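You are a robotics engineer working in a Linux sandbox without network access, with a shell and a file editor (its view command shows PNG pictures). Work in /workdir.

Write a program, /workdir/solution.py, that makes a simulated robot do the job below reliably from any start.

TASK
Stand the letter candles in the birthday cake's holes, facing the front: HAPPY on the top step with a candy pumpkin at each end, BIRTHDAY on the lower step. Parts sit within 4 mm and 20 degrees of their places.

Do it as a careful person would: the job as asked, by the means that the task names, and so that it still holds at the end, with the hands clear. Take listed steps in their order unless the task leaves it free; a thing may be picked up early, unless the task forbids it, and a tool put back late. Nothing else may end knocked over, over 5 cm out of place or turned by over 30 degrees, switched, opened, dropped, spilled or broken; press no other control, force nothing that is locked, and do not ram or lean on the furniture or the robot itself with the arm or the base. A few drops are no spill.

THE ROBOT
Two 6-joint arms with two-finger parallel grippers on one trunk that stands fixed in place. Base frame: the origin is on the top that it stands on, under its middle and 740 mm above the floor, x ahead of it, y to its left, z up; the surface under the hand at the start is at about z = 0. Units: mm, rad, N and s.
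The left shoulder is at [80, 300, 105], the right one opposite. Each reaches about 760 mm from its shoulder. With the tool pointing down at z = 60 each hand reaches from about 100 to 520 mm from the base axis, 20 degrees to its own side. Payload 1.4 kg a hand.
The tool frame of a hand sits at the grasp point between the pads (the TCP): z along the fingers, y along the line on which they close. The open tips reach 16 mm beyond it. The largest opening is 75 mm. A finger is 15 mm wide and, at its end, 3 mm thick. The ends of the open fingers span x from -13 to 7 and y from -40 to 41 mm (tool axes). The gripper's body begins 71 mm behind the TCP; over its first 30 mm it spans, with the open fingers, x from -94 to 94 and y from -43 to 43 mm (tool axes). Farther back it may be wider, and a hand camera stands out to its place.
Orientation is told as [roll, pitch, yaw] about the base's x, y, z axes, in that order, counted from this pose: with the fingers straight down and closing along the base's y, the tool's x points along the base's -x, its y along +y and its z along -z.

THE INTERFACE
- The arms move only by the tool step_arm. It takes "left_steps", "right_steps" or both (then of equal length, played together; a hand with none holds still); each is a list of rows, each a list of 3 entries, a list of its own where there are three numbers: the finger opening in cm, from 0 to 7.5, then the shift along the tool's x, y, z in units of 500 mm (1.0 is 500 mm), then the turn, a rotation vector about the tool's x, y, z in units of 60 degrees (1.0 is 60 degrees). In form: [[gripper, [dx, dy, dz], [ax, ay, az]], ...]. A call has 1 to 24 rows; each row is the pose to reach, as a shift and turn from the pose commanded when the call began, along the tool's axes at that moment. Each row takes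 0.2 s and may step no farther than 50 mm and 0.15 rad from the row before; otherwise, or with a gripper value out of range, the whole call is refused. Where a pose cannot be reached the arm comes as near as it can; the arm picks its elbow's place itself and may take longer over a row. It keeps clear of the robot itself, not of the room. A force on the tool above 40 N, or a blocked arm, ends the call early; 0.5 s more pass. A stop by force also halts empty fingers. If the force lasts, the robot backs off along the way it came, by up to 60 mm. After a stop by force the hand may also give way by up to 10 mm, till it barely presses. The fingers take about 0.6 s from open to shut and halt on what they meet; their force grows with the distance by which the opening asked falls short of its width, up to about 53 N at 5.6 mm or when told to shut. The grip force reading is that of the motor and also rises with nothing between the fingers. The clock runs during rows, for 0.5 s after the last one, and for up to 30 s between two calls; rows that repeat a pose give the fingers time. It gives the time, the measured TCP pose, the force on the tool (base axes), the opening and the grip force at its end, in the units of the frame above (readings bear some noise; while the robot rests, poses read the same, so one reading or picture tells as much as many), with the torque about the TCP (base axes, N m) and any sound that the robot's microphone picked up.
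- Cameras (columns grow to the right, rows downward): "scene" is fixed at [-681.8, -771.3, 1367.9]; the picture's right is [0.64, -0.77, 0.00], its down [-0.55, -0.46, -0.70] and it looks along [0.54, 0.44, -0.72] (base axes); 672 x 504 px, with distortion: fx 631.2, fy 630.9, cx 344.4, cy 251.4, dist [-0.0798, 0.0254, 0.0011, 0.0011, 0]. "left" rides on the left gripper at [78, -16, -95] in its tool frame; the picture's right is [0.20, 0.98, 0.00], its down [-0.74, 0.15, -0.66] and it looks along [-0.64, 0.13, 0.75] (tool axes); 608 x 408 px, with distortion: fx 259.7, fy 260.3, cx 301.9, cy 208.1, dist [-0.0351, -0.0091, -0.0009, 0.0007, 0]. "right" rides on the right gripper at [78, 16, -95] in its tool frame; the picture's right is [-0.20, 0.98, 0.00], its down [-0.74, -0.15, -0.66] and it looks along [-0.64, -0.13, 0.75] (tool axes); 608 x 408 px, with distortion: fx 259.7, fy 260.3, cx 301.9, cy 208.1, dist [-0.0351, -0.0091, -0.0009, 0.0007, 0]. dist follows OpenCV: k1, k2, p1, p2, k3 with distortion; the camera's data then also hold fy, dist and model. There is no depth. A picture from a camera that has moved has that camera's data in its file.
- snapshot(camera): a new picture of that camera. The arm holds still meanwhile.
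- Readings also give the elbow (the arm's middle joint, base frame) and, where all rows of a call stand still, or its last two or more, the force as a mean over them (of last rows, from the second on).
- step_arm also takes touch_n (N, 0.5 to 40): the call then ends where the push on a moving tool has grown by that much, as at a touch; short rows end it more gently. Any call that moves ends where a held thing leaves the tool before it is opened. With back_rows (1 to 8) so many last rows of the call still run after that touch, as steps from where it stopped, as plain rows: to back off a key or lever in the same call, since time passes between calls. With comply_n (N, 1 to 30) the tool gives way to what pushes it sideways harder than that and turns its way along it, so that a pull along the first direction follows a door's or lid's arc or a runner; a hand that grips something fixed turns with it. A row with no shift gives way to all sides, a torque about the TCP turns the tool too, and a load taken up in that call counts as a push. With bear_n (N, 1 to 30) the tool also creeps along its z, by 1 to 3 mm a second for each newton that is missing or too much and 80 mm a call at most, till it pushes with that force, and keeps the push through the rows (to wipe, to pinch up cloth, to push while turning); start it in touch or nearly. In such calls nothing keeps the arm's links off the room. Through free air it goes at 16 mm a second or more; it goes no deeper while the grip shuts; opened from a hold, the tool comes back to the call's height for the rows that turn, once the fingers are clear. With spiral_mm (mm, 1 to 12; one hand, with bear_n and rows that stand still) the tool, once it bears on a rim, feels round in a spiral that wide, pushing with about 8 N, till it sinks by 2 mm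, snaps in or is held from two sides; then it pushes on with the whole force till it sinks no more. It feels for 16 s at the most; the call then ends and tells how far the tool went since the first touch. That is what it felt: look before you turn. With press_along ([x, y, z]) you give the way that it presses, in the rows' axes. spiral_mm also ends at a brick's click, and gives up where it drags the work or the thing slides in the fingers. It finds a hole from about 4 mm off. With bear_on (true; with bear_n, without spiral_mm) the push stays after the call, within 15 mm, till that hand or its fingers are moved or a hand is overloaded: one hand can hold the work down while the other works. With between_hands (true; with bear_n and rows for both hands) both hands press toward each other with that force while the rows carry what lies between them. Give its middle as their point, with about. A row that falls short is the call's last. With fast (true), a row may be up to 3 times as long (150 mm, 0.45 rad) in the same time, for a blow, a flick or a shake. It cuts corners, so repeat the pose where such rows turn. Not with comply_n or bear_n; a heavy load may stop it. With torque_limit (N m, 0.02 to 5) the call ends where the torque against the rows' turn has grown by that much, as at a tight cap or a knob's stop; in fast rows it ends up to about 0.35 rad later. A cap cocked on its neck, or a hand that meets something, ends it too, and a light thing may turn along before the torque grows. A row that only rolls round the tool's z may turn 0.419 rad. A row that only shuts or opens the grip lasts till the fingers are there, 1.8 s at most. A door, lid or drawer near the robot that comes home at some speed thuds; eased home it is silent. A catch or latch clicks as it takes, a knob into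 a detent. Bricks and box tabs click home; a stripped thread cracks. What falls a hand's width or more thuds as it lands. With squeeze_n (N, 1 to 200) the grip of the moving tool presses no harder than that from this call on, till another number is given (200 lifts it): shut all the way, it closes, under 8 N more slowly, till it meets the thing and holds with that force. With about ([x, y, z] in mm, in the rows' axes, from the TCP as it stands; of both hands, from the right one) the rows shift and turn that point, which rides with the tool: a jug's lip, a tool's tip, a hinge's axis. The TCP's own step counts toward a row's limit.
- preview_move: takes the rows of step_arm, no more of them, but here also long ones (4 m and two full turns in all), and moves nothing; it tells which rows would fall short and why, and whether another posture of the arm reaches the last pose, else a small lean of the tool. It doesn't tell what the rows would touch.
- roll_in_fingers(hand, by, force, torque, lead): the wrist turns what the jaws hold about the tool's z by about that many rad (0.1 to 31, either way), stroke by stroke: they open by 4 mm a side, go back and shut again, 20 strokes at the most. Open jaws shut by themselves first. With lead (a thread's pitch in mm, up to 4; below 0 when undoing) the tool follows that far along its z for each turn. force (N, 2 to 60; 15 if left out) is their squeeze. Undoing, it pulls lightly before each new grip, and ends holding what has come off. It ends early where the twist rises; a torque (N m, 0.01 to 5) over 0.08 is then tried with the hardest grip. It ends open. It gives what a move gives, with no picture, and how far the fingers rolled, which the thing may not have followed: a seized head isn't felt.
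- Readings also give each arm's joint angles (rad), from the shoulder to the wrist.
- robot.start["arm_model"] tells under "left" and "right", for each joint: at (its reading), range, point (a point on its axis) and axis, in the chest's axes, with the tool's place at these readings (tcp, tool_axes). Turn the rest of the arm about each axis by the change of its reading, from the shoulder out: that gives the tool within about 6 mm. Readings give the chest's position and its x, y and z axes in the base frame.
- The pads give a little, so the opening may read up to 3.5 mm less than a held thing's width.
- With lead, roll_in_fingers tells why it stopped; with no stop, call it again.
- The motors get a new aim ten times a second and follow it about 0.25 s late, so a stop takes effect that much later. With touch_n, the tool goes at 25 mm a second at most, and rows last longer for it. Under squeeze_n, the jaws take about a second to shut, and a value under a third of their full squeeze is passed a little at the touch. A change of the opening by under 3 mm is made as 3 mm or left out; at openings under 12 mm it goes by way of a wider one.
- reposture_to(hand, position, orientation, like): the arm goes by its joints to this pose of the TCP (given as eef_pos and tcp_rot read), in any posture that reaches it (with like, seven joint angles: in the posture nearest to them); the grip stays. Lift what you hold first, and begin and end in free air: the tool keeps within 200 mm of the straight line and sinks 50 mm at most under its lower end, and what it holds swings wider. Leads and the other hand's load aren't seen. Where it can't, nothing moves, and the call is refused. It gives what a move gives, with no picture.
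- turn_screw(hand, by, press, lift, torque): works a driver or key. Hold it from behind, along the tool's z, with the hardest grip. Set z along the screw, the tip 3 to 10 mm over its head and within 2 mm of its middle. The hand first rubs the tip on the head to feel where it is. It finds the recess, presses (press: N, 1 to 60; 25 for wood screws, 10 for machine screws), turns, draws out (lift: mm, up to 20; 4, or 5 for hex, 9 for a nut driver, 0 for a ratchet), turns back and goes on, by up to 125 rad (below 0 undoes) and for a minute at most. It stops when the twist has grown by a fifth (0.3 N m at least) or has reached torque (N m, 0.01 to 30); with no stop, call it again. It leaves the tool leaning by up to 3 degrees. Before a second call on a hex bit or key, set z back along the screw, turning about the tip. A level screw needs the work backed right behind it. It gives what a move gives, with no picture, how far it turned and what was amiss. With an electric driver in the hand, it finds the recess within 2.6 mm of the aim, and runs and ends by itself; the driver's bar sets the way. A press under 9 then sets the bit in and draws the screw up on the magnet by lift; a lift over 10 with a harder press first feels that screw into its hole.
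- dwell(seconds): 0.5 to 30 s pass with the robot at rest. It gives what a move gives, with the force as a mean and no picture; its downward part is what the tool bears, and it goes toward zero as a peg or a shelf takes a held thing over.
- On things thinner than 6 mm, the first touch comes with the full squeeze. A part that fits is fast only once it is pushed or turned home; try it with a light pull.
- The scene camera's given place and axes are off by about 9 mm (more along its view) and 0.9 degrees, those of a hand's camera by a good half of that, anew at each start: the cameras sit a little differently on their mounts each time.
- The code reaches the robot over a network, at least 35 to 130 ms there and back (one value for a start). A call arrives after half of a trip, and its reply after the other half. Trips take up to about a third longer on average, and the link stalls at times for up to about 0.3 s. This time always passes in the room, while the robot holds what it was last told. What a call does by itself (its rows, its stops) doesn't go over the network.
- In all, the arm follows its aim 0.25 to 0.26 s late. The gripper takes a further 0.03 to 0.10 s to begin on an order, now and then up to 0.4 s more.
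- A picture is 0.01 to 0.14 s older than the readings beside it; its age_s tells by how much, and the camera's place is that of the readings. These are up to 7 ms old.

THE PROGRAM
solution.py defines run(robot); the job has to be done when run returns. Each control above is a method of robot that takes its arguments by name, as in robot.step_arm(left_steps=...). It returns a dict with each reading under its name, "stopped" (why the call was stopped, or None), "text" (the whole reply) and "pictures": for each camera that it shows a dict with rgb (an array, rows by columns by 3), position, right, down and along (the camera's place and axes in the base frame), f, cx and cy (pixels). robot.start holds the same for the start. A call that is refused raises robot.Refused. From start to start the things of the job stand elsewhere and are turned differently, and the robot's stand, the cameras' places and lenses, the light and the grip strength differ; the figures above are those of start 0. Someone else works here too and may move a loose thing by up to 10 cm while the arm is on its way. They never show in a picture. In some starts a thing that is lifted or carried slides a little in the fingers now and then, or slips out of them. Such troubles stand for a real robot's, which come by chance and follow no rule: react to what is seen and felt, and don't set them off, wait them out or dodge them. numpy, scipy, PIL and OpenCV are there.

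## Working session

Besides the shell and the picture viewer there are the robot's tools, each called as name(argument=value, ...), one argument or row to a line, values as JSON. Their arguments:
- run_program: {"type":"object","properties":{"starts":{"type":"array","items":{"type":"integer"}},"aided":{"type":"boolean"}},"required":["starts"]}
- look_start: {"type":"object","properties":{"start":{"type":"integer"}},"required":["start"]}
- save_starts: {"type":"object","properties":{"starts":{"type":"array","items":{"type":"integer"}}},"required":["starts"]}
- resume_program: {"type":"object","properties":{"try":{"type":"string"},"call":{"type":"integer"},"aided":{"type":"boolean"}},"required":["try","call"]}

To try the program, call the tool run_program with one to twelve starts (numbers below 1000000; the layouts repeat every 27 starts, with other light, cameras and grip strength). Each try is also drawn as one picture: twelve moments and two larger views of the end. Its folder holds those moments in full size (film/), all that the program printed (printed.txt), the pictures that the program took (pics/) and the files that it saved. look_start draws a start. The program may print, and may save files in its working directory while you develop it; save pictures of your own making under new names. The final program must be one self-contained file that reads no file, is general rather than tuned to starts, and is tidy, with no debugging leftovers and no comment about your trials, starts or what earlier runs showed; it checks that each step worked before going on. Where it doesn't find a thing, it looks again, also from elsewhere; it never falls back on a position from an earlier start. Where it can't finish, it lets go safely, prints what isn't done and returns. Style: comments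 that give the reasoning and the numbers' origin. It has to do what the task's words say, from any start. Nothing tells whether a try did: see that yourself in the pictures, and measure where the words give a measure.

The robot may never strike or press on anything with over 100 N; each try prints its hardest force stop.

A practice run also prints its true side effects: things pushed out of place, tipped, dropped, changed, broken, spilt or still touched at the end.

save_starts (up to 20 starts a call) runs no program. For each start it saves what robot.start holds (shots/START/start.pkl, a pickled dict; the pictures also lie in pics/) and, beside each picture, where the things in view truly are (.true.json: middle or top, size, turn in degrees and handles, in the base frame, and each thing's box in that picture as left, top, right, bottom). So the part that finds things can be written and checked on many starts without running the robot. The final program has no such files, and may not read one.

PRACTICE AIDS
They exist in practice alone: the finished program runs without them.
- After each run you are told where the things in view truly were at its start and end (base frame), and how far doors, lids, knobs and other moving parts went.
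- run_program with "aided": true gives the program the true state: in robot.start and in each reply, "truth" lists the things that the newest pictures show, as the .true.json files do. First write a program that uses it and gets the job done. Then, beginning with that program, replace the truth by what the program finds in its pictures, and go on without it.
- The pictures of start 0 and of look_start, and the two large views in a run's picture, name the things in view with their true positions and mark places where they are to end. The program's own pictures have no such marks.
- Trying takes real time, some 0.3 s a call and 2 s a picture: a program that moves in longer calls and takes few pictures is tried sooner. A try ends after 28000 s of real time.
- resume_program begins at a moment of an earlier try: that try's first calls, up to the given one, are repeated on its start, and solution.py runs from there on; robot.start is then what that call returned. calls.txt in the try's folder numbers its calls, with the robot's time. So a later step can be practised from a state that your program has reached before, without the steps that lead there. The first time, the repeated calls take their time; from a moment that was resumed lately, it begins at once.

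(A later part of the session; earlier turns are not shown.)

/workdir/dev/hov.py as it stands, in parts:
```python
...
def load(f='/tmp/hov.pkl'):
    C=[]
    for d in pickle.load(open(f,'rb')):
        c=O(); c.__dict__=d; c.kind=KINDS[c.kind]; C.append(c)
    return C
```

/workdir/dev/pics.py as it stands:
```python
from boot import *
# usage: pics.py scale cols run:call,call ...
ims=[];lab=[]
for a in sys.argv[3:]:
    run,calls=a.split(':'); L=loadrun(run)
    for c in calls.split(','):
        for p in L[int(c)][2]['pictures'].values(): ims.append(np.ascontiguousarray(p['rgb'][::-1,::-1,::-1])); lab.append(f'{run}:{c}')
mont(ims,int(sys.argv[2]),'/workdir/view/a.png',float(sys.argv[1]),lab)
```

```bash
cd /workdir/dev && export OMP_NUM_THREADS=1; python pics.py 0.95 3 014_start2:219,226 014_start6:697 014_start9:791 014_start0:541,581; python - <<'EOF'
import pickle
L=pickle.load(open('/workdir/runs/014_start10/log.pkl','rb'))
for n,k,r in L[-3:-1]:
    print(n,len(k.get('left_steps',[])),r['text'][:900] if n!='snapshot' else '')
EOF
```

```text
snapshot 0 
step_arm 20 time_s: 174.3
left_eef_pos: [180.9, 264.8, 223.8]
left_tcp_rot: [0.825, -0.461, -1.763]
left_force: [-0.2, 1.0, 1.6]
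left_ft_torque: [0.06, 0.07, -0.04]
left_width: 24.5
left_finger_force: 0.1
left_joint angles: [0.414, -1.189, 0.0, 2.169, 1.251, 1.438, -1.079]
left_elbow: [-145.8, 390.0, 203.0]
left hand out of reach, approached as far as the arm can: row 9 (row 9: the arm can't take that pose from this posture; short by 7.0 mm and 0.035 rad)
right_eef_pos: [259.9, -435.1, 223.6]
right_tcp_rot: [-0.375, 0.031, 1.103]
right_force: [0.6, -0.2, 0.0]
right_ft_torque: [0.05, -0.08, -0.04]
right_width: 23.4
right_finger_force: 0.0
right_joint angles: [-0.367, -0.391, 0.0, 1.808, 1.353, 1.637, -1.487]
right_elbow: [-14.9, -270.9, 349.0]
left joints allow a turn about the tool's z of: [0.0, 0.0]
chest position: [0.0, 0.0, 105.2]
chest axes: [[1.0, 0.0, 0.0], [0.0, 1.0, 0.0], [0.0, 0.0, 1.0]]
```

```bash
cd /workdir; wc -l src/* dev/*.py; cat src/10_geom.py src/20_solid.py
```

```text
   172 src/10_geom.py
   103 src/20_solid.py
   181 src/30_picture.py
   169 src/40_models.py
   148 src/60_arm.py
   113 src/70_world.py
   147 src/75_things.py
   130 src/77_parts.py
   177 src/80_plan.py
   199 src/90_job.py
    39 dev/an.py
    13 dev/an2.py
    27 dev/an3.py
    77 dev/base.py
    65 dev/boot.py
    28 dev/cakeposes.py
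    29 dev/cam.py
    20 dev/col0.py
    28 dev/dbg.py
    32 dev/e1.py
    41 dev/e2.py
    30 dev/e3.py
    18 dev/e4.py
    33 dev/e5.py
    58 dev/fing.py
    59 dev/hov.py
    11 dev/logs.py
    14 dev/ls_truth.py
    31 dev/m1.py
    57 dev/m2.py
    43 dev/m3.py
    22 dev/m4.py
    50 dev/m5.py
    37 dev/m6.py
    14 dev/m7.py
    10 dev/m8.py
    12 dev/m9.py
    14 dev/mont.py
    34 dev/p1.py
    49 dev/p2.py
     8 dev/pics.py
    15 dev/q.py
    22 dev/reach.py
    62 dev/rings.py
    12 dev/rp.py
    12 dev/s1.py
    24 dev/shapes.py
     9 dev/sub.py
    17 dev/t1.py
    17 dev/t10.py
    14 dev/t11.py
     9 dev/t12.py
    28 dev/t13.py
    10 dev/t14.py
    15 dev/t2.py
    12 dev/t3.py
    13 dev/t4.py
     9 dev/t5.py
    20 dev/t6.py
    17 dev/t7.py
    12 dev/t8.py
    12 dev/t9.py
    11 dev/truth.py
    25 dev/vis0.py
    24 dev/wrap.py
  2963 total
import functools
import itertools
import math

import cv2
import numpy as np
from scipy import ndimage
from scipy.spatial import ConvexHull

# --------------------------------------------------------------------------------------
# Poses: 4 x 4 matrices, mm and rad
# --------------------------------------------------------------------------------------

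DOWN = np.diag([-1.0, 1.0, -1.0])  # tool axes at roll = pitch = yaw = 0
DEG = math.pi / 180


def rot(v):
    return cv2.Rodrigues(np.asarray(v, float))[0]


def rotvec(R):
    sine = 0.5 * np.array([R[2, 1] - R[1, 2], R[0, 2] - R[2, 0], R[1, 0] - R[0, 1]])
    if np.trace(R) > 2.99:  # OpenCV rounds very small turns to nothing
        return sine * (1 + sine @ sine / 6)
    return cv2.Rodrigues(np.ascontiguousarray(R))[0].ravel()


def pose(R=None, p=(0, 0, 0)):
    T = np.eye(4)
    if R is not None:
        T[:3, :3] = R
    T[:3, 3] = p
    return T


def upright(x, y, yaw, z=0.0):
    return pose(rot([0, 0, yaw]), (x, y, z))


def inv(T):
    return pose(T[:3, :3].T, -T[:3, :3].T @ T[:3, 3])


def apply(T, P):
    return np.asarray(P, float) @ T[:3, :3].T + T[:3, 3]


def nudge(x):
    """The small motion given as six numbers: shift, then rotation vector."""
    return pose(rot(x[3:]), x[:3])


def six(T):
    return np.r_[T[:3, 3], rotvec(T[:3, :3])]


def skew(v):
    return np.array([[0, -v[2], v[1]], [v[2], 0, -v[0]], [-v[1], v[0], 0]])


def adjoint(T):
    """Carries small motions (six numbers) from the frame T to its parent frame."""
    A = np.zeros((6, 6))
    A[:3, :3] = A[3:, 3:] = T[:3, :3]
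    A[:3, 3:] = skew(T[:3, 3]) @ T[:3, :3]
    return A


def raised(T, dz):
    return pose(p=(0, 0, dz)) @ T


def yaw_of(T):
    return math.atan2(T[1, 0], T[0, 0])


def wrap(a):
    return (a + math.pi) % (2 * math.pi) - math.pi


def level(T):
    """The same place and yaw, standing on the table."""
    return upright(T[0, 3], T[1, 3], yaw_of(T))


def read_pose(reply, hand):
    roll, pitch, yaw = reply[hand + "_tcp_rot"]
    R = rot([0, 0, yaw]) @ rot([0, pitch, 0]) @ rot([roll, 0, 0]) @ DOWN
    return pose(R, reply[hand + "_eef_pos"])


class Kinematics:
    """Closed form for the arm in arm_model: a turret, three parallel pitch joints, and a
    sideways and a rolling wrist joint whose axes meet in the point called the wrist."""

    def __init__(self, model, chest):
        used = [0, 1, 3, 4, 5, 6]  # the third of the seven listed joints is a dummy
        point = np.array(model["point"])[used] + chest
        axis = np.array(model["axis"])[used]
        self.base = point[0, :2]
        self.offset = np.linalg.norm(point[1, :2] - self.base)
        self.height = point[1, 2]
        self.upper = np.linalg.norm(point[2] - point[1])
        self.fore = np.linalg.norm(point[3] - point[2])
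        wrist = point[5] + axis[5] * ((point[4] - point[5]) @ axis[5])
        self.drop = np.linalg.norm(wrist - point[3])
        u, _, vt = np.linalg.svd(np.array(model["tool_axes"]).T)
        tool = pose(u @ vt, np.array(model["tcp"]) + chest)
        self.wrist = apply(inv(tool), wrist) * [1, 0, 1]
        # The angles here count about +z, +y, +y, +y, +x, +z of the unturned arm; the
        # model's ranges are carried over to them.
        here = self.angles(tool)
        sense = np.sign(np.sum(axis * self.chain(here)[2], axis=1))
        room = np.array(model["range"])[used] - np.array(model["at"])[used, None]
        self.low, self.high = np.sort(here[:, None] + sense[:, None] * room, axis=1).T

    def angles(self, T):
        """Joint angles for a tool pose, elbow up; None beyond the arm's length."""
        wrist = apply(T, self.wrist)
        dx, dy = wrist[:2] - self.base
        M = rot([0, 0, -math.atan2(dy, dx)]) @ T[:3, :3] @ DOWN
        return self.posture(wrist, math.atan2(M[0, 2], M[2, 2]),
                            -math.asin(max(-1, min(1, M[1, 2]))), math.atan2(M[1, 0], M[1, 1]))

    def posture(self, wrist, pitch, sideways, roll):
        dx, dy = wrist[:2] - self.base
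        r = math.hypot(dx, dy) - self.offset + self.drop * math.sin(pitch)
        z = wrist[2] - self.height + self.drop * math.cos(pitch)
        c = (r * r + z * z - self.upper ** 2 - self.fore ** 2) / (2 * self.upper * self.fore)
        if abs(c) >= 1:
            return None
        elbow = math.acos(c)
        shoulder = math.atan2(r, z) - math.atan2(self.fore * math.sin(elbow), self.upper + self.fore * c)
        return np.array([math.atan2(dy, dx), shoulder, elbow, pitch - shoulder - elbow, sideways, roll])

    def between(self, a, b, count):
        """Postures from a to b that take the wrist along a straight line."""
        ends = [np.r_[self.chain(q)[1][-1], q[1:4].sum(), q[4:]] for q in (a, b)]
        path = []
        for t in np.linspace(0, 1, count):
            x = (1 - t) * ends[0] + t * ends[1]
            q = self.posture(x[:3], *x[3:])
            path.append(np.clip((1 - t) * a + t * b if q is None else q,
                                np.minimum(self.low + 0.1, np.minimum(a, b)),
                                np.maximum(self.high - 0.1, np.maximum(a, b))))

    def chain(self, q):
        """The tool pose, and a point on each joint's axis with that axis."""
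        turret = rot([0, 0, q[0]])
        out, side, up = turret.T
        pitch = q[1] + q[2] + q[3]
        base = np.r_[self.base, 0]
        shoulder = base + self.offset * out + self.height * up
        elbow = shoulder + self.upper * (math.sin(q[1]) * out + math.cos(q[1]) * up)
        bend = elbow + self.fore * (math.sin(q[1] + q[2]) * out + math.cos(q[1] + q[2]) * up)
        wrist = bend - self.drop * (math.sin(pitch) * out + math.cos(pitch) * up)
        R4 = turret @ rot([0, pitch, 0])
        R5 = R4 @ rot([q[4], 0, 0])
        R = R5 @ rot([0, 0, q[5]]) @ DOWN
        return (pose(R, wrist - R @ self.wrist), np.array([base, shoulder, elbow, bend, wrist, wrist]),
                np.array([up, side, side, side, R4[:, 0], R5[:, 2]]))

    def tool(self, q):
        return self.chain(q)[0]

    def spare(self, q):
        """How far the posture is from a joint's end or from the stretched elbow, in rad."""
        if q is None:
            return -1.0
        return min((q - self.low).min(), (self.high - q).min(), 0.4 * (q[2] - 0.25))


# --------------------------------------------------------------------------------------
# Convex solids: they give outlines to look for, hide things, and stand in the way
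# --------------------------------------------------------------------------------------

class Shape:
    """A union of convex solids, each given by points that it spans. step is the spacing of
    the points on its edges."""

    def __init__(self, solids, step):
        hulls = [ConvexHull(np.asarray(points, float)) for points in solids]
        self.solids = [hull.points[hull.vertices] for hull in hulls]
        planes = [np.unique(hull.equations.round(4), axis=0) for hull in hulls]
        most = max(map(len, planes))
        self.planes = np.array([np.resize(rows, (most, 4)) for rows in planes])
        edges = np.array([row for hull in hulls for row in self.edge_points(hull, step)])
        self.edges = edges[self.distance(edges[:, 0]) > -0.05]
        self.points = np.concatenate(self.solids + [self.edges[:, 0]])

    @staticmethod
    def edge_points(hull, step):
        """Gives: a point on an edge, the edge's direction, and the normals of its two faces."""
        for face, others in enumerate(hull.neighbors):
            for k, other in enumerate(others):
                first, second = hull.equations[[face, other], :3]
                if other > face and first @ second < 0.9999:
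                    a, b = hull.points[np.delete(hull.simplices[face], k)]
                    length = np.linalg.norm(b - a)
                    count = max(1, round(length / step))
                    for i in range(count):
                        yield a + (b - a) * (i + 0.5) / count, (b - a) / length, first, second

    def distance(self, P):
        """Distance of points from the shape: below 0 inside, a little short off its edges."""
        return (self.planes[..., :3] @ P.T + self.planes[..., 3:]).max(axis=1).min(axis=0)

    def crossed(self, eye, P, grow=0.0):
        """Which of the lines from eye to the points P pass through the shape."""
        start = (self.planes[..., :3] @ eye + self.planes[..., 3] - grow)[..., None]
        rate = self.planes[..., :3] @ (P - eye).T
        rate[np.abs(rate) < 1e-9] = 1e-9
        at = -start / rate
        enter = np.where(rate < 0, at, 0).max(axis=1)
        leave = np.where(rate > 0, at, 1).min(axis=1)
        return (np.maximum(enter, 0) < np.minimum(leave, 1)).any(axis=0)

    def outline(self, eye, clear):
        """The outline as seen from eye, where at least clear mm of background show beside it."""
        P, along, first, second = self.edges.transpose(1, 0, 2)
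        rim = np.sum((eye - P) * first, axis=1) * np.sum((eye - P) * second, axis=1) < 0
        P, along, outward = P[rim], along[rim], (first + second)[rim]
        across = np.cross(along, P - eye)
        across *= (np.sign(np.sum(across * outward, axis=1)) / np.linalg.norm(across, axis=1))[:, None]
        covered = np.zeros(len(P), bool)
        for offset in (0.1, clear):
            covered |= self.crossed(eye, eye + 3 * (P + offset * across - eye))
        return P[~covered], along[~covered], across[~covered]


def box(xs, ys, zs):
    return np.array([(x, y, z) for x in xs for y in ys for z in zs], float)


def circle(count):
    a = np.arange(count) * 2 * math.pi / count
    return np.c_[np.cos(a), np.sin(a), np.zeros(count)]


def turned(profile, count):
    """The solid with these (radius, height) round the z axis."""
    return np.concatenate([radius * circle(count) + (0, 0, z) for radius, z in profile])


def slab(half_x, y0, y1, radius, zs):
    """A box with rounded upright edges."""
    rim = radius * circle(8)
    centres = [(x, y, z) for x in (radius - half_x, half_x - radius) for y in (y0 + radius, y1 - radius) for z in zs]
    return np.concatenate([rim + centre for centre in centres])


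def border(half_x, y0, y1, radius, z, step):
    """Points round a level rectangle with rounded corners: (points, along, outward)."""
    points, outward = [], []
    centres = np.array([(half_x - radius, y1 - radius, z), (radius - half_x, y1 - radius, z),
                        (radius - half_x, y0 + radius, z), (half_x - radius, y0 + radius, z)])
    for k, centre in enumerate(centres):
        outward.append(circle(8)[2 * k + 1])
        points.append(centre + radius * outward[-1])
        side, run = circle(4)[(k + 1) % 4], centres[(k + 1) % 4] - centre
        count = round(np.linalg.norm(run) / step)
        outward += [side] * count
        points += [centre + radius * side + run * (i + 0.5) / count for i in range(count)]
    return np.array(points), np.cross((0, 0, 1), outward), np.array(outward)


def hidden(eye, P, things, grow=0.0):
    """Which points are hidden from eye by things, given as (pose, shape)."""
    out = np.zeros(len(P), bool)
    for T, thing in things:
        back = inv(T)
        out |= thing.crossed(apply(back, eye), apply(back, P), grow)
    return out
```

```bash
cd /workdir; cat src/30_picture.py src/40_models.py
```

```text
# --------------------------------------------------------------------------------------
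# Pictures, and fitting the pose of a known shape to their edges
# --------------------------------------------------------------------------------------

# Colours as log(red/green), log(blue/green) and log(green), the first two counted from
# the gripper's grey: their middle and their scatter, measured on the things themselves.
COLOURS = {
    "grey": ((0.00, 0.02, 5.1), (0.06, 0.06, 0.45)),
    "dark": ((0.00, 0.00, 3.6), (0.08, 0.08, 0.45)),
    "cream": ((0.02, -0.14, 5.3), (0.06, 0.06, 0.30)),
    "wood": ((0.21, -0.33, 4.85), (0.07, 0.07, 0.33)),
    "stripe": ((0.42, -0.50, 4.0), (0.08, 0.10, 0.30)),
    "gold": ((0.24, -0.82, 4.75), (0.09, 0.16, 0.35)),
    "orange": ((0.61, -1.05, 4.6), (0.12, 0.25, 0.38)),
    "yellow": ((0.25, -1.60, 4.9), (0.10, 0.40, 0.35)),
    "brown": ((0.36, -0.28, 4.15), (0.08, 0.09, 0.33)),
    "red": ((1.00, -0.22, 3.9), (0.20, 0.13, 0.38)),
    "pink": ((0.62, 0.31, 4.45), (0.13, 0.10, 0.38)),
    "purple": ((0.44, 0.67, 4.1), (0.12, 0.16, 0.38)),
    "blue": ((-0.38, 0.46, 4.4), (0.15, 0.12, 0.38)),
    "teal": ((-0.80, -0.02, 4.65), (0.25, 0.12, 0.38)),
    "green": ((-0.66, -0.61, 4.55), (0.22, 0.14, 0.42)),
}


def chroma(rgb):
    light = np.log(rgb + 8)  # the 8 keeps the grain of dark pixels from swinging the ratios
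    return np.stack([light[..., 0] - light[..., 1], light[..., 2] - light[..., 1], light[..., 1]], -1)


class Picture:
    def __init__(self, data):
        self.rgb = np.asarray(data["rgb"], np.float32)
        self.size = np.array(self.rgb.shape[1::-1])
        self.focal = np.array([data["f"], data["fy"]])
        self.centre = np.array([data["cx"], data["cy"]])
        self.dist = np.array(data["dist"], float)
        u, _, vt = np.linalg.svd(np.array([data["right"], data["down"], data["along"]]).T)
        self.read = pose(u @ vt, data["position"])  # where the robot takes the camera to be
        # The colour cast shows on the gripper's grey body, in the middle of the picture's lower edge.
        self.cast = np.median(chroma(self.rgb[-70:, 200:-200]), axis=(0, 1))[:2]

    def features(self):
        """For each colour, how likely each pixel is to be of it."""
        colour = chroma(cv2.GaussianBlur(self.rgb, (0, 0), 0.6))
        colour[..., :2] -= self.cast
        odds = {}
        for name, (middle, scatter) in COLOURS.items():
            off = cv2.transform(colour, np.c_[np.eye(3), -np.array(middle)] / np.array(scatter)[:, None])
            odds[name] = (1 + cv2.transform(off * off, np.ones((1, 3))) / 4) ** -3
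        total = sum(odds.values())
        features = {name: value / total for name, value in odds.items()}
        features["brown"] += features["stripe"]  # the T, in its shades, spans both
        features["timber"] = features["wood"] + features["brown"]  # wood, lit or shaded
        features["shade"] = -0.8 * colour[..., 2]
        features["ring"] = 0.8 * (colour[..., 0] - colour[..., 1] - colour[..., 2])
        features["spike"] = 0.8 * (colour[..., 1] - colour[..., 0]) - colour[..., 2]  # paler than wood, darker than icing
        return features

    def px(self, P):
        """Pixels of points given in the camera's frame."""
        xy = P[..., :2] / np.maximum(P[..., 2:], 1e-3)
        x, y = xy[..., 0], xy[..., 1]
        r = np.minimum(x * x + y * y, 3.0)  # the lens model folds back beyond the picture's corners
        k1, k2, p1, p2, k3 = self.dist
        gain = 1 + r * (k1 + r * (k2 + r * k3))
        bent = np.stack([x * gain + 2 * p1 * x * y + p2 * (r + 2 * x * x),
                         y * gain + 2 * p2 * x * y + p1 * (r + 2 * y * y)], -1)
        return bent * self.focal + self.centre

    def rays(self, uv):
        xy = (np.asarray(uv, float) - self.centre) / self.focal
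        for _ in range(8):
            xy = xy + (uv - self.px(np.c_[xy, np.ones(len(xy))])) / self.focal
        return np.c_[xy, np.ones(len(xy))]

    def shows(self, P, margin=4):
        uv = self.px(P)
        return (P[..., 2] > 20) & np.all((uv > margin) & (uv < self.size - margin), axis=-1)

    def motion(self, T, P):
        """How the pixels of a thing's points P move with a small motion of the thing."""
        uv = self.px(apply(T, P))
        shifts = np.stack([self.px(apply(T, P + 0.01 * e)) - uv for e in np.eye(3)], -1) / 0.01
        return uv, np.concatenate([shifts, np.cross(P[:, None], shifts)], -1)


def sample(image, uv):
    """The image at a table of pixels (rows x columns x 2)."""
    return cv2.remap(image, uv.astype(np.float32), None, cv2.INTER_LINEAR, borderMode=cv2.BORDER_REPLICATE)


def find_edges(picture, uv, across, feature, reach):
    """Looks from each pixel uv up to reach pixels along and against across for the place
    where the feature falls. Gives how far off that place is, and the height of the fall."""
    s = np.arange(-reach - 3, reach + 3.01, 0.5)
    line = uv[:, None] + s[:, None] * across[:, None]
    beside = across[:, None, ::-1] * (1, -1)
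    colours, value = (sum(sample(image, line + k * beside) for k in (-1, 0, 1)) / 3
                      for image in (picture.rgb, picture.features[feature]))
    fall = -5 * ndimage.gaussian_filter1d(value, 2, axis=1, order=1)
    fall[:, :5] = fall[:, -5:] = -1
    i, k = np.arange(len(uv)), (fall * np.exp(-0.4 * (s / reach) ** 2)).argmax(axis=1)
    height = fall[i, k]
    # A feature is not linear in the light, so it would shift a blurred edge. The exact
    # place is the steepest point of the mix between the colours on the two sides.
    contrast = colours[i, np.maximum(k - 5, 0)] - colours[i, np.minimum(k + 5, len(s) - 1)]
    fall = -ndimage.gaussian_filter1d(np.einsum("nsc,nc->ns", colours, contrast), 1.4, axis=1, order=1)
    near = np.abs(np.arange(len(s)) - k[:, None]) <= 3
    k = np.where(near, fall, -np.inf).argmax(axis=1).clip(1, len(s) - 2)
    before, top, after = fall[i, k - 1], fall[i, k], fall[i, k + 1]
    return s[k] + 0.25 * np.clip((before - after) / (before - 2 * top + after - 1e-9), -2, 2), height


class Fit:
    """The pose T of a thing in the camera's frame, from a guess with the covariance spread.

    edges(T) lists what shows at the pose T, in the thing's frame, as groups of: points on
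    edges, their directions, the way out of the thing, and a feature that falls that way.
    info and pull are what the picture alone says: its cost is x'(info)x - 2(pull)'x for a
    small motion x of T. seen counts the edge points in view, met those found in place."""

    def __init__(self, picture, guess, spread, edges):
        self.T, self.info, self.pull = guess, np.zeros((6, 6)), np.zeros(6)
        self.seen = self.met = 0
        self.prior, self.moved = np.linalg.inv(spread), np.zeros(6)
        reach, last_rounds = None, 2
        while last_rounds:
            groups = self.in_view(picture, edges)
            if not groups:
                self.seen = self.met = 0
                return
            J = np.concatenate([group[0] for group in groups])
            if reach is None:
                reach = np.clip(2.5 * np.sqrt(np.percentile(np.sum(J @ spread * J, axis=1), 80)), 3, 26)
            found = [find_edges(picture, *group[1:], reach) for group in groups]
            offset, height = (np.concatenate(column) for column in zip(*found))
            self.improve(guess, J, offset, np.clip(height / 0.2 - 0.5, 0, 1), reach / 5)
            last_rounds -= reach == 3
            reach = max(3, 0.6 * reach)

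    def in_view(self, picture, edges):
        groups = []
        for P, along, outward, feature in edges(self.T):
            keep = picture.shows(apply(self.T, P))
            if keep.any():
                uv, J = picture.motion(self.T, P[keep])
                across = np.einsum("nij,nj->ni", J[..., :3], along[keep])[:, ::-1] * (1, -1)
                sense = np.sign(np.einsum("ni,nij,nj->n", across, J[..., :3], outward[keep]))
                across *= (sense / (np.linalg.norm(across, axis=1) + 1e-9))[:, None]
                groups.append((np.einsum("ni,nij->nj", across, J), uv, across, feature))
        return groups

    def improve(self, guess, J, offset, sure, tolerance):
        """A robust least-squares step; the tolerance (pixels) narrows as it goes."""
        step = np.zeros(6)
        for slack in (4, 2, 1.5, 1, 1):
            weight = sure / (1 + ((offset - J @ step) / (slack * tolerance)) ** 2) ** 2 / tolerance ** 2
            self.info = J.T @ (J * weight[:, None])
            step = np.linalg.solve(self.info + self.prior, J.T @ (weight * offset) - self.prior @ self.moved)
        self.T = self.T @ nudge(step)
        self.moved = six(inv(guess) @ self.T)
        self.left = offset - J @ step
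        self.pull = J.T @ (weight * self.left)
        self.hits = (sure > 0.3) & (np.abs(self.left) < 0.8)
        self.seen, self.met = len(offset), int(self.hits.sum())

    @property
    def share(self):
        return self.met / max(self.seen, 1)

    @property
    def merit(self):
        return 2 * self.met - self.seen

    @property
    def spread(self):
        return np.linalg.inv(self.info + self.prior)


# --------------------------------------------------------------------------------------
# The shapes of the things, measured in close pictures. Each stands at z = 0 with its
# x along its rows of holes (the way the words read) and its y toward its back.
# --------------------------------------------------------------------------------------

UP = np.array([0.0, 0.0, 1.0])


def select(group, keep):
    return tuple(column[keep] for column in group[:3]) + group[3:]


def facing(eye, P, outward):
    """The cosine between each outward direction and the way to eye."""
    return np.sum((eye - P) * outward, axis=1) / np.linalg.norm(eye - P, axis=1)


def plate_outline(eye, rim, foot):
    """The outline of a plate: its top edge on the far sides, its foot on the near ones."""
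    P, along, outward = rim
    P = P.copy()
    P[facing(eye, P, outward) > 0, 2] = foot
    return P, along, outward


def rings(holes, radius):
    outward = np.tile(circle(8), (len(holes), 1))
    return np.repeat(holes, 8, axis=0) + radius * outward, np.cross(UP, outward), outward


class Cake:
    name = "cake"
    turn = 2 * math.pi  # the turn after which it looks the same
    height = 153.0  # with candles on it
    seat = 4.0  # its holes are 18 mm deep, so a part's foot rests that far above the icing
    holes = np.array([(34 * (i - 3), 42, 104) for i in range(7)]
                     + [(34 * (i - 3.5), -44, 58) for i in range(8)], float)
    tiers = Shape([slab(130, 5, 79, 12, (58, 104)), slab(147.5, -90, 90, 12, (6, 58))], 1000)
    shape = Shape(tiers.solids + [box((-160, 160), (-105, 105), (0, 6.5))], 15)
    stripes = [border(130, 5, 79, 12, 84.3, 8), border(147.5, -90, 90, 12, 38, 8)]  # their upper edges
    board = border(159.8, -104.7, 104.7, 4, 6.7, 10)
    # For the search: colour, height, (half length, front, back) of an area, and its weight
    areas = [("gold", 6, (160, -105, 105), 3), ("gold", 6, (140, -85, 85), -3), ("gold", 6, (185, -130, 130), -1),
             ("stripe", 24, (156, -99, 99), 3), ("stripe", 24, (138, -81, 81), -3),
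             ("stripe", 72, (139, -4, 88), 3), ("stripe", 72, (121, 14, 70), -3),
             ("cream", 104, (130, 5, 79), 0.4), ("cream", 58, (147, -90, 0), 0.4)]

    @classmethod
    def edges(cls, eye, free):
        groups = []
        for P, along, outward in cls.stripes:
            groups.append(select((P, along, np.tile(UP, (len(P), 1)), "stripe"), facing(eye, P, outward) > 0.3))
        board = plate_outline(eye, cls.board, 1.3)
        groups.append(select(board + ("gold",), ~cls.tiers.crossed(eye, board[0], 3)))
        ring = rings(cls.holes[free], 5.4)
        groups.append(select(ring + ("ring",), ~cls.tiers.crossed(eye, ring[0] + 4 * UP, 3)))
        return groups


class Block:
    name = "block"
    turn = math.pi
    height, seat = 73.0, 0.0
    holes = np.array([(x, y, 28) for y in (-40, 40) for x in (-84, -28, 28, 84)], float)
    shape = Shape([slab(120, -75, 75, 8, (0, 28))], 15)
    rim = border(120, -74.8, 74.8, 8.3, 28, 7)
    areas = [("wood", 14, (124, -79, 79), 2.5), ("wood", 14, (155, -110, 110), -1.5)]

    @classmethod
    def edges(cls, eye, free):
        return [plate_outline(eye, cls.rim, 0) + ("timber",),
                rings(cls.holes[free], 2.75) + ("shade",)]


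def bowl(top, bottom, straight, widest):
    a = np.linspace(0, math.pi, 7)
    arc = np.c_[straight + (widest - straight) * np.sin(a), (top + bottom + (top - bottom) * np.cos(a)) / 2]
    return [(-8.8, top), *arc, (-8.8, bottom)]


def stroke(a, b):
    """A stroke of a letter: 4.4 mm wide with round ends, 9 mm thick, cut off by the foot."""
    a, b = np.array(a, float), np.array(b, float)
    along = (b - a) / np.linalg.norm(b - a)
    rim = 2.2 * circle(8)[:, :2] @ np.array([along, (-along[1], along[0])])
    return [(x, y, max(z, 4)) for x, z in np.r_[a + rim, b + rim] for y in (-4.5, 4.5)]


SPIKE = 22.0  # its length under each part
TIP = np.array([0.0, 0.0, -SPIKE])
POINT = Shape([np.r_[turned([(1.5, 0), (1.5, 4 - SPIKE)], 8), turned([(0.4, -SPIKE)], 8)]], 1.5)
FOOT = Shape([box((-11, 11), (-4.5, 4.5), (0, 4))], 1000)
CARRIED = Shape([np.r_[box((-12, 12), (-8, 8), (0, 40)), [TIP]]], 1000)  # about the room that any part takes


class Letter:
    thickness = 9.0
    middle = np.array([0.0, 0.0, 21.0])  # where the pads take it
    bulk = Shape([box((-11, 11), (-4.5, 4.5), (0, 40)), box((-9, 9), (-0.5, 0.5), (40, 45))], 12)  # with wicks

    def __init__(self, name, colour, symmetric, *lines):
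        self.name, self.symmetric = name, symmetric
        self.pieces = [(Shape([stroke(a, b) for line in lines for a, b in zip(line, line[1:])], 1.7), colour)]


class Pumpkin:
    name, symmetric = "pumpkin", True
    thickness = 26.0
    middle = np.array([0.0, 0.0, 11.5])
    bulk = Shape([turned([(8, 0), (13.5, 6), (13.5, 15), (3, 27)], 8)], 30)
    body = turned([(13 * math.cos(a), 10.5 + 10.5 * math.sin(a)) for a in np.linspace(-1.25, 1.25, 9)], 20)
    pieces = [(Shape([body], 5), "orange"), (Shape([turned([(2.5, 21), (1.8, 27)], 8)], 1.5), "green")]


STEM = [(-8.8, 4), (-8.8, 37.8)]
KINDS = {kind.name: kind for kind in (
    Letter("H", "red", True, STEM, [(8.8, 4), (8.8, 37.8)], [(-8.8, 22.3), (8.8, 22.3)]),
    Letter("A", "blue", True, [(-8.8, 4), (0, 37.8), (8.8, 4)], [(-5, 18), (5, 18)]),
    Letter("P", "green", False, STEM, bowl(37.8, 21, 1, 8.8)),
    Letter("Y", "purple", True, [(0, 4), (0, 22)], [(-8.8, 37.8), (0, 22), (8.8, 37.8)]),
    Letter("B", "pink", False, STEM, bowl(37.8, 23, 0, 6.8), bowl(23, 7, 1.5, 8.8)),
    Letter("I", "teal", True, [(0, 7), (0, 37.8)], [(-5, 7), (5, 7)], [(-5, 37.8), (5, 37.8)]),
    Letter("R", "yellow", False, STEM, bowl(37.8, 22, 1, 8.4), [(-0.5, 22), (8.8, 4)]),
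    Letter("T", "brown", True, [(0, 4), (0, 37.8)], [(-8.8, 37.8), (8.8, 37.8)]),
    Letter("D", "orange", False, STEM, bowl(37.8, 7, -2, 8.8)),
    Pumpkin)}

# What belongs in each of the cake's holes, and the order that the card behind it shows:
# HAPPY, the pumpkins, BIRTHDAY.
WANTED = ["pumpkin", *"HAPPY", "pumpkin", *"BIRTHDAY"]
ORDER = [1, 2, 3, 4, 5, 0, 6, *range(7, 15)]


@functools.cache
def gripper(opening):
    """The fingers and their carriage in the tool frame. A finger is a pyramid with an upright
    face toward the camera and a back that slants away at 43 degrees."""
    tip = [(6, 0, 16.3), (6, 2.9, 16.1), (-4.5, 0, 16.4), (-4.5, 1.5, 16.1)]
    kink = [(6, 0, -10.7), (6, 7.7, -10.7), (-30, 0, -10.7), (-30, 3, -10.7)]
    root = [(x, y, z) for x in (6, -63) for y in (0, 24) for z in (-48, -71) if (x, y, z) != (-63, 24, -48)]
    fingers = [[(x, side * (opening / 2 + y), z) for x, y, z in corners]
               for side in (1, -1) for corners in (tip + kink, kink + root)]
    return Shape(fingers + [box((-94, 6), (-43, 43), (-101, -62))], 1000)


@functools.cache
def hand(opening, side):
    """The same with the camera (a 28 mm cube on a stalk) and the wrist's motors."""
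    camera = box((59, 97), (-16 * side - 16, -16 * side + 16), (-114, -76))
    stalk = np.r_[camera[::2], box((0, 0), (-10, 10), (-160, -130))]
    return Shape(gripper(opening).solids + [camera, stalk, box((-84, 0), (-40, 40), (-200, -101))], 1000)


def finger_edges(opening):
    """Points on the fingers' outlines in the tool frame: (points, along, outward, feature)."""
    lines = [((6, 2.93, 16.09), (6, 7.68, -10.69), (0, 1, 0), 8),
             ((6, 7.68, -10.69), (6, 23.02, -47.42), (0, 1, 0), 10),
             ((-4.49, 0, 16.39), (-18.45, 0.24, 1.81), (0, -1, 0), 8),
             ((-18.45, 0.24, 1.81), (-48.25, 2.35, -31.1), (0, -1, 0), 8),
             ((6, 0.4, 16.09), (6, 1.9, 16.09), (0, 0, 1), 3),
             ((4.5, 0.1, 16.13), (-3.5, 0.1, 16.36), (0, 0, 1), 4)]
    rows = []
    for a, b, outward, count in lines:
        a, run = np.add(a, (0, opening / 2, 0)), np.subtract(b, a)
        for side in (1, -1):
            rows += [np.array([a + t * run, run, outward]) * (1, side, 1) for t in np.linspace(0.1, 0.9, count)]
    return (*np.array(rows).transpose(1, 0, 2), "shade")
```

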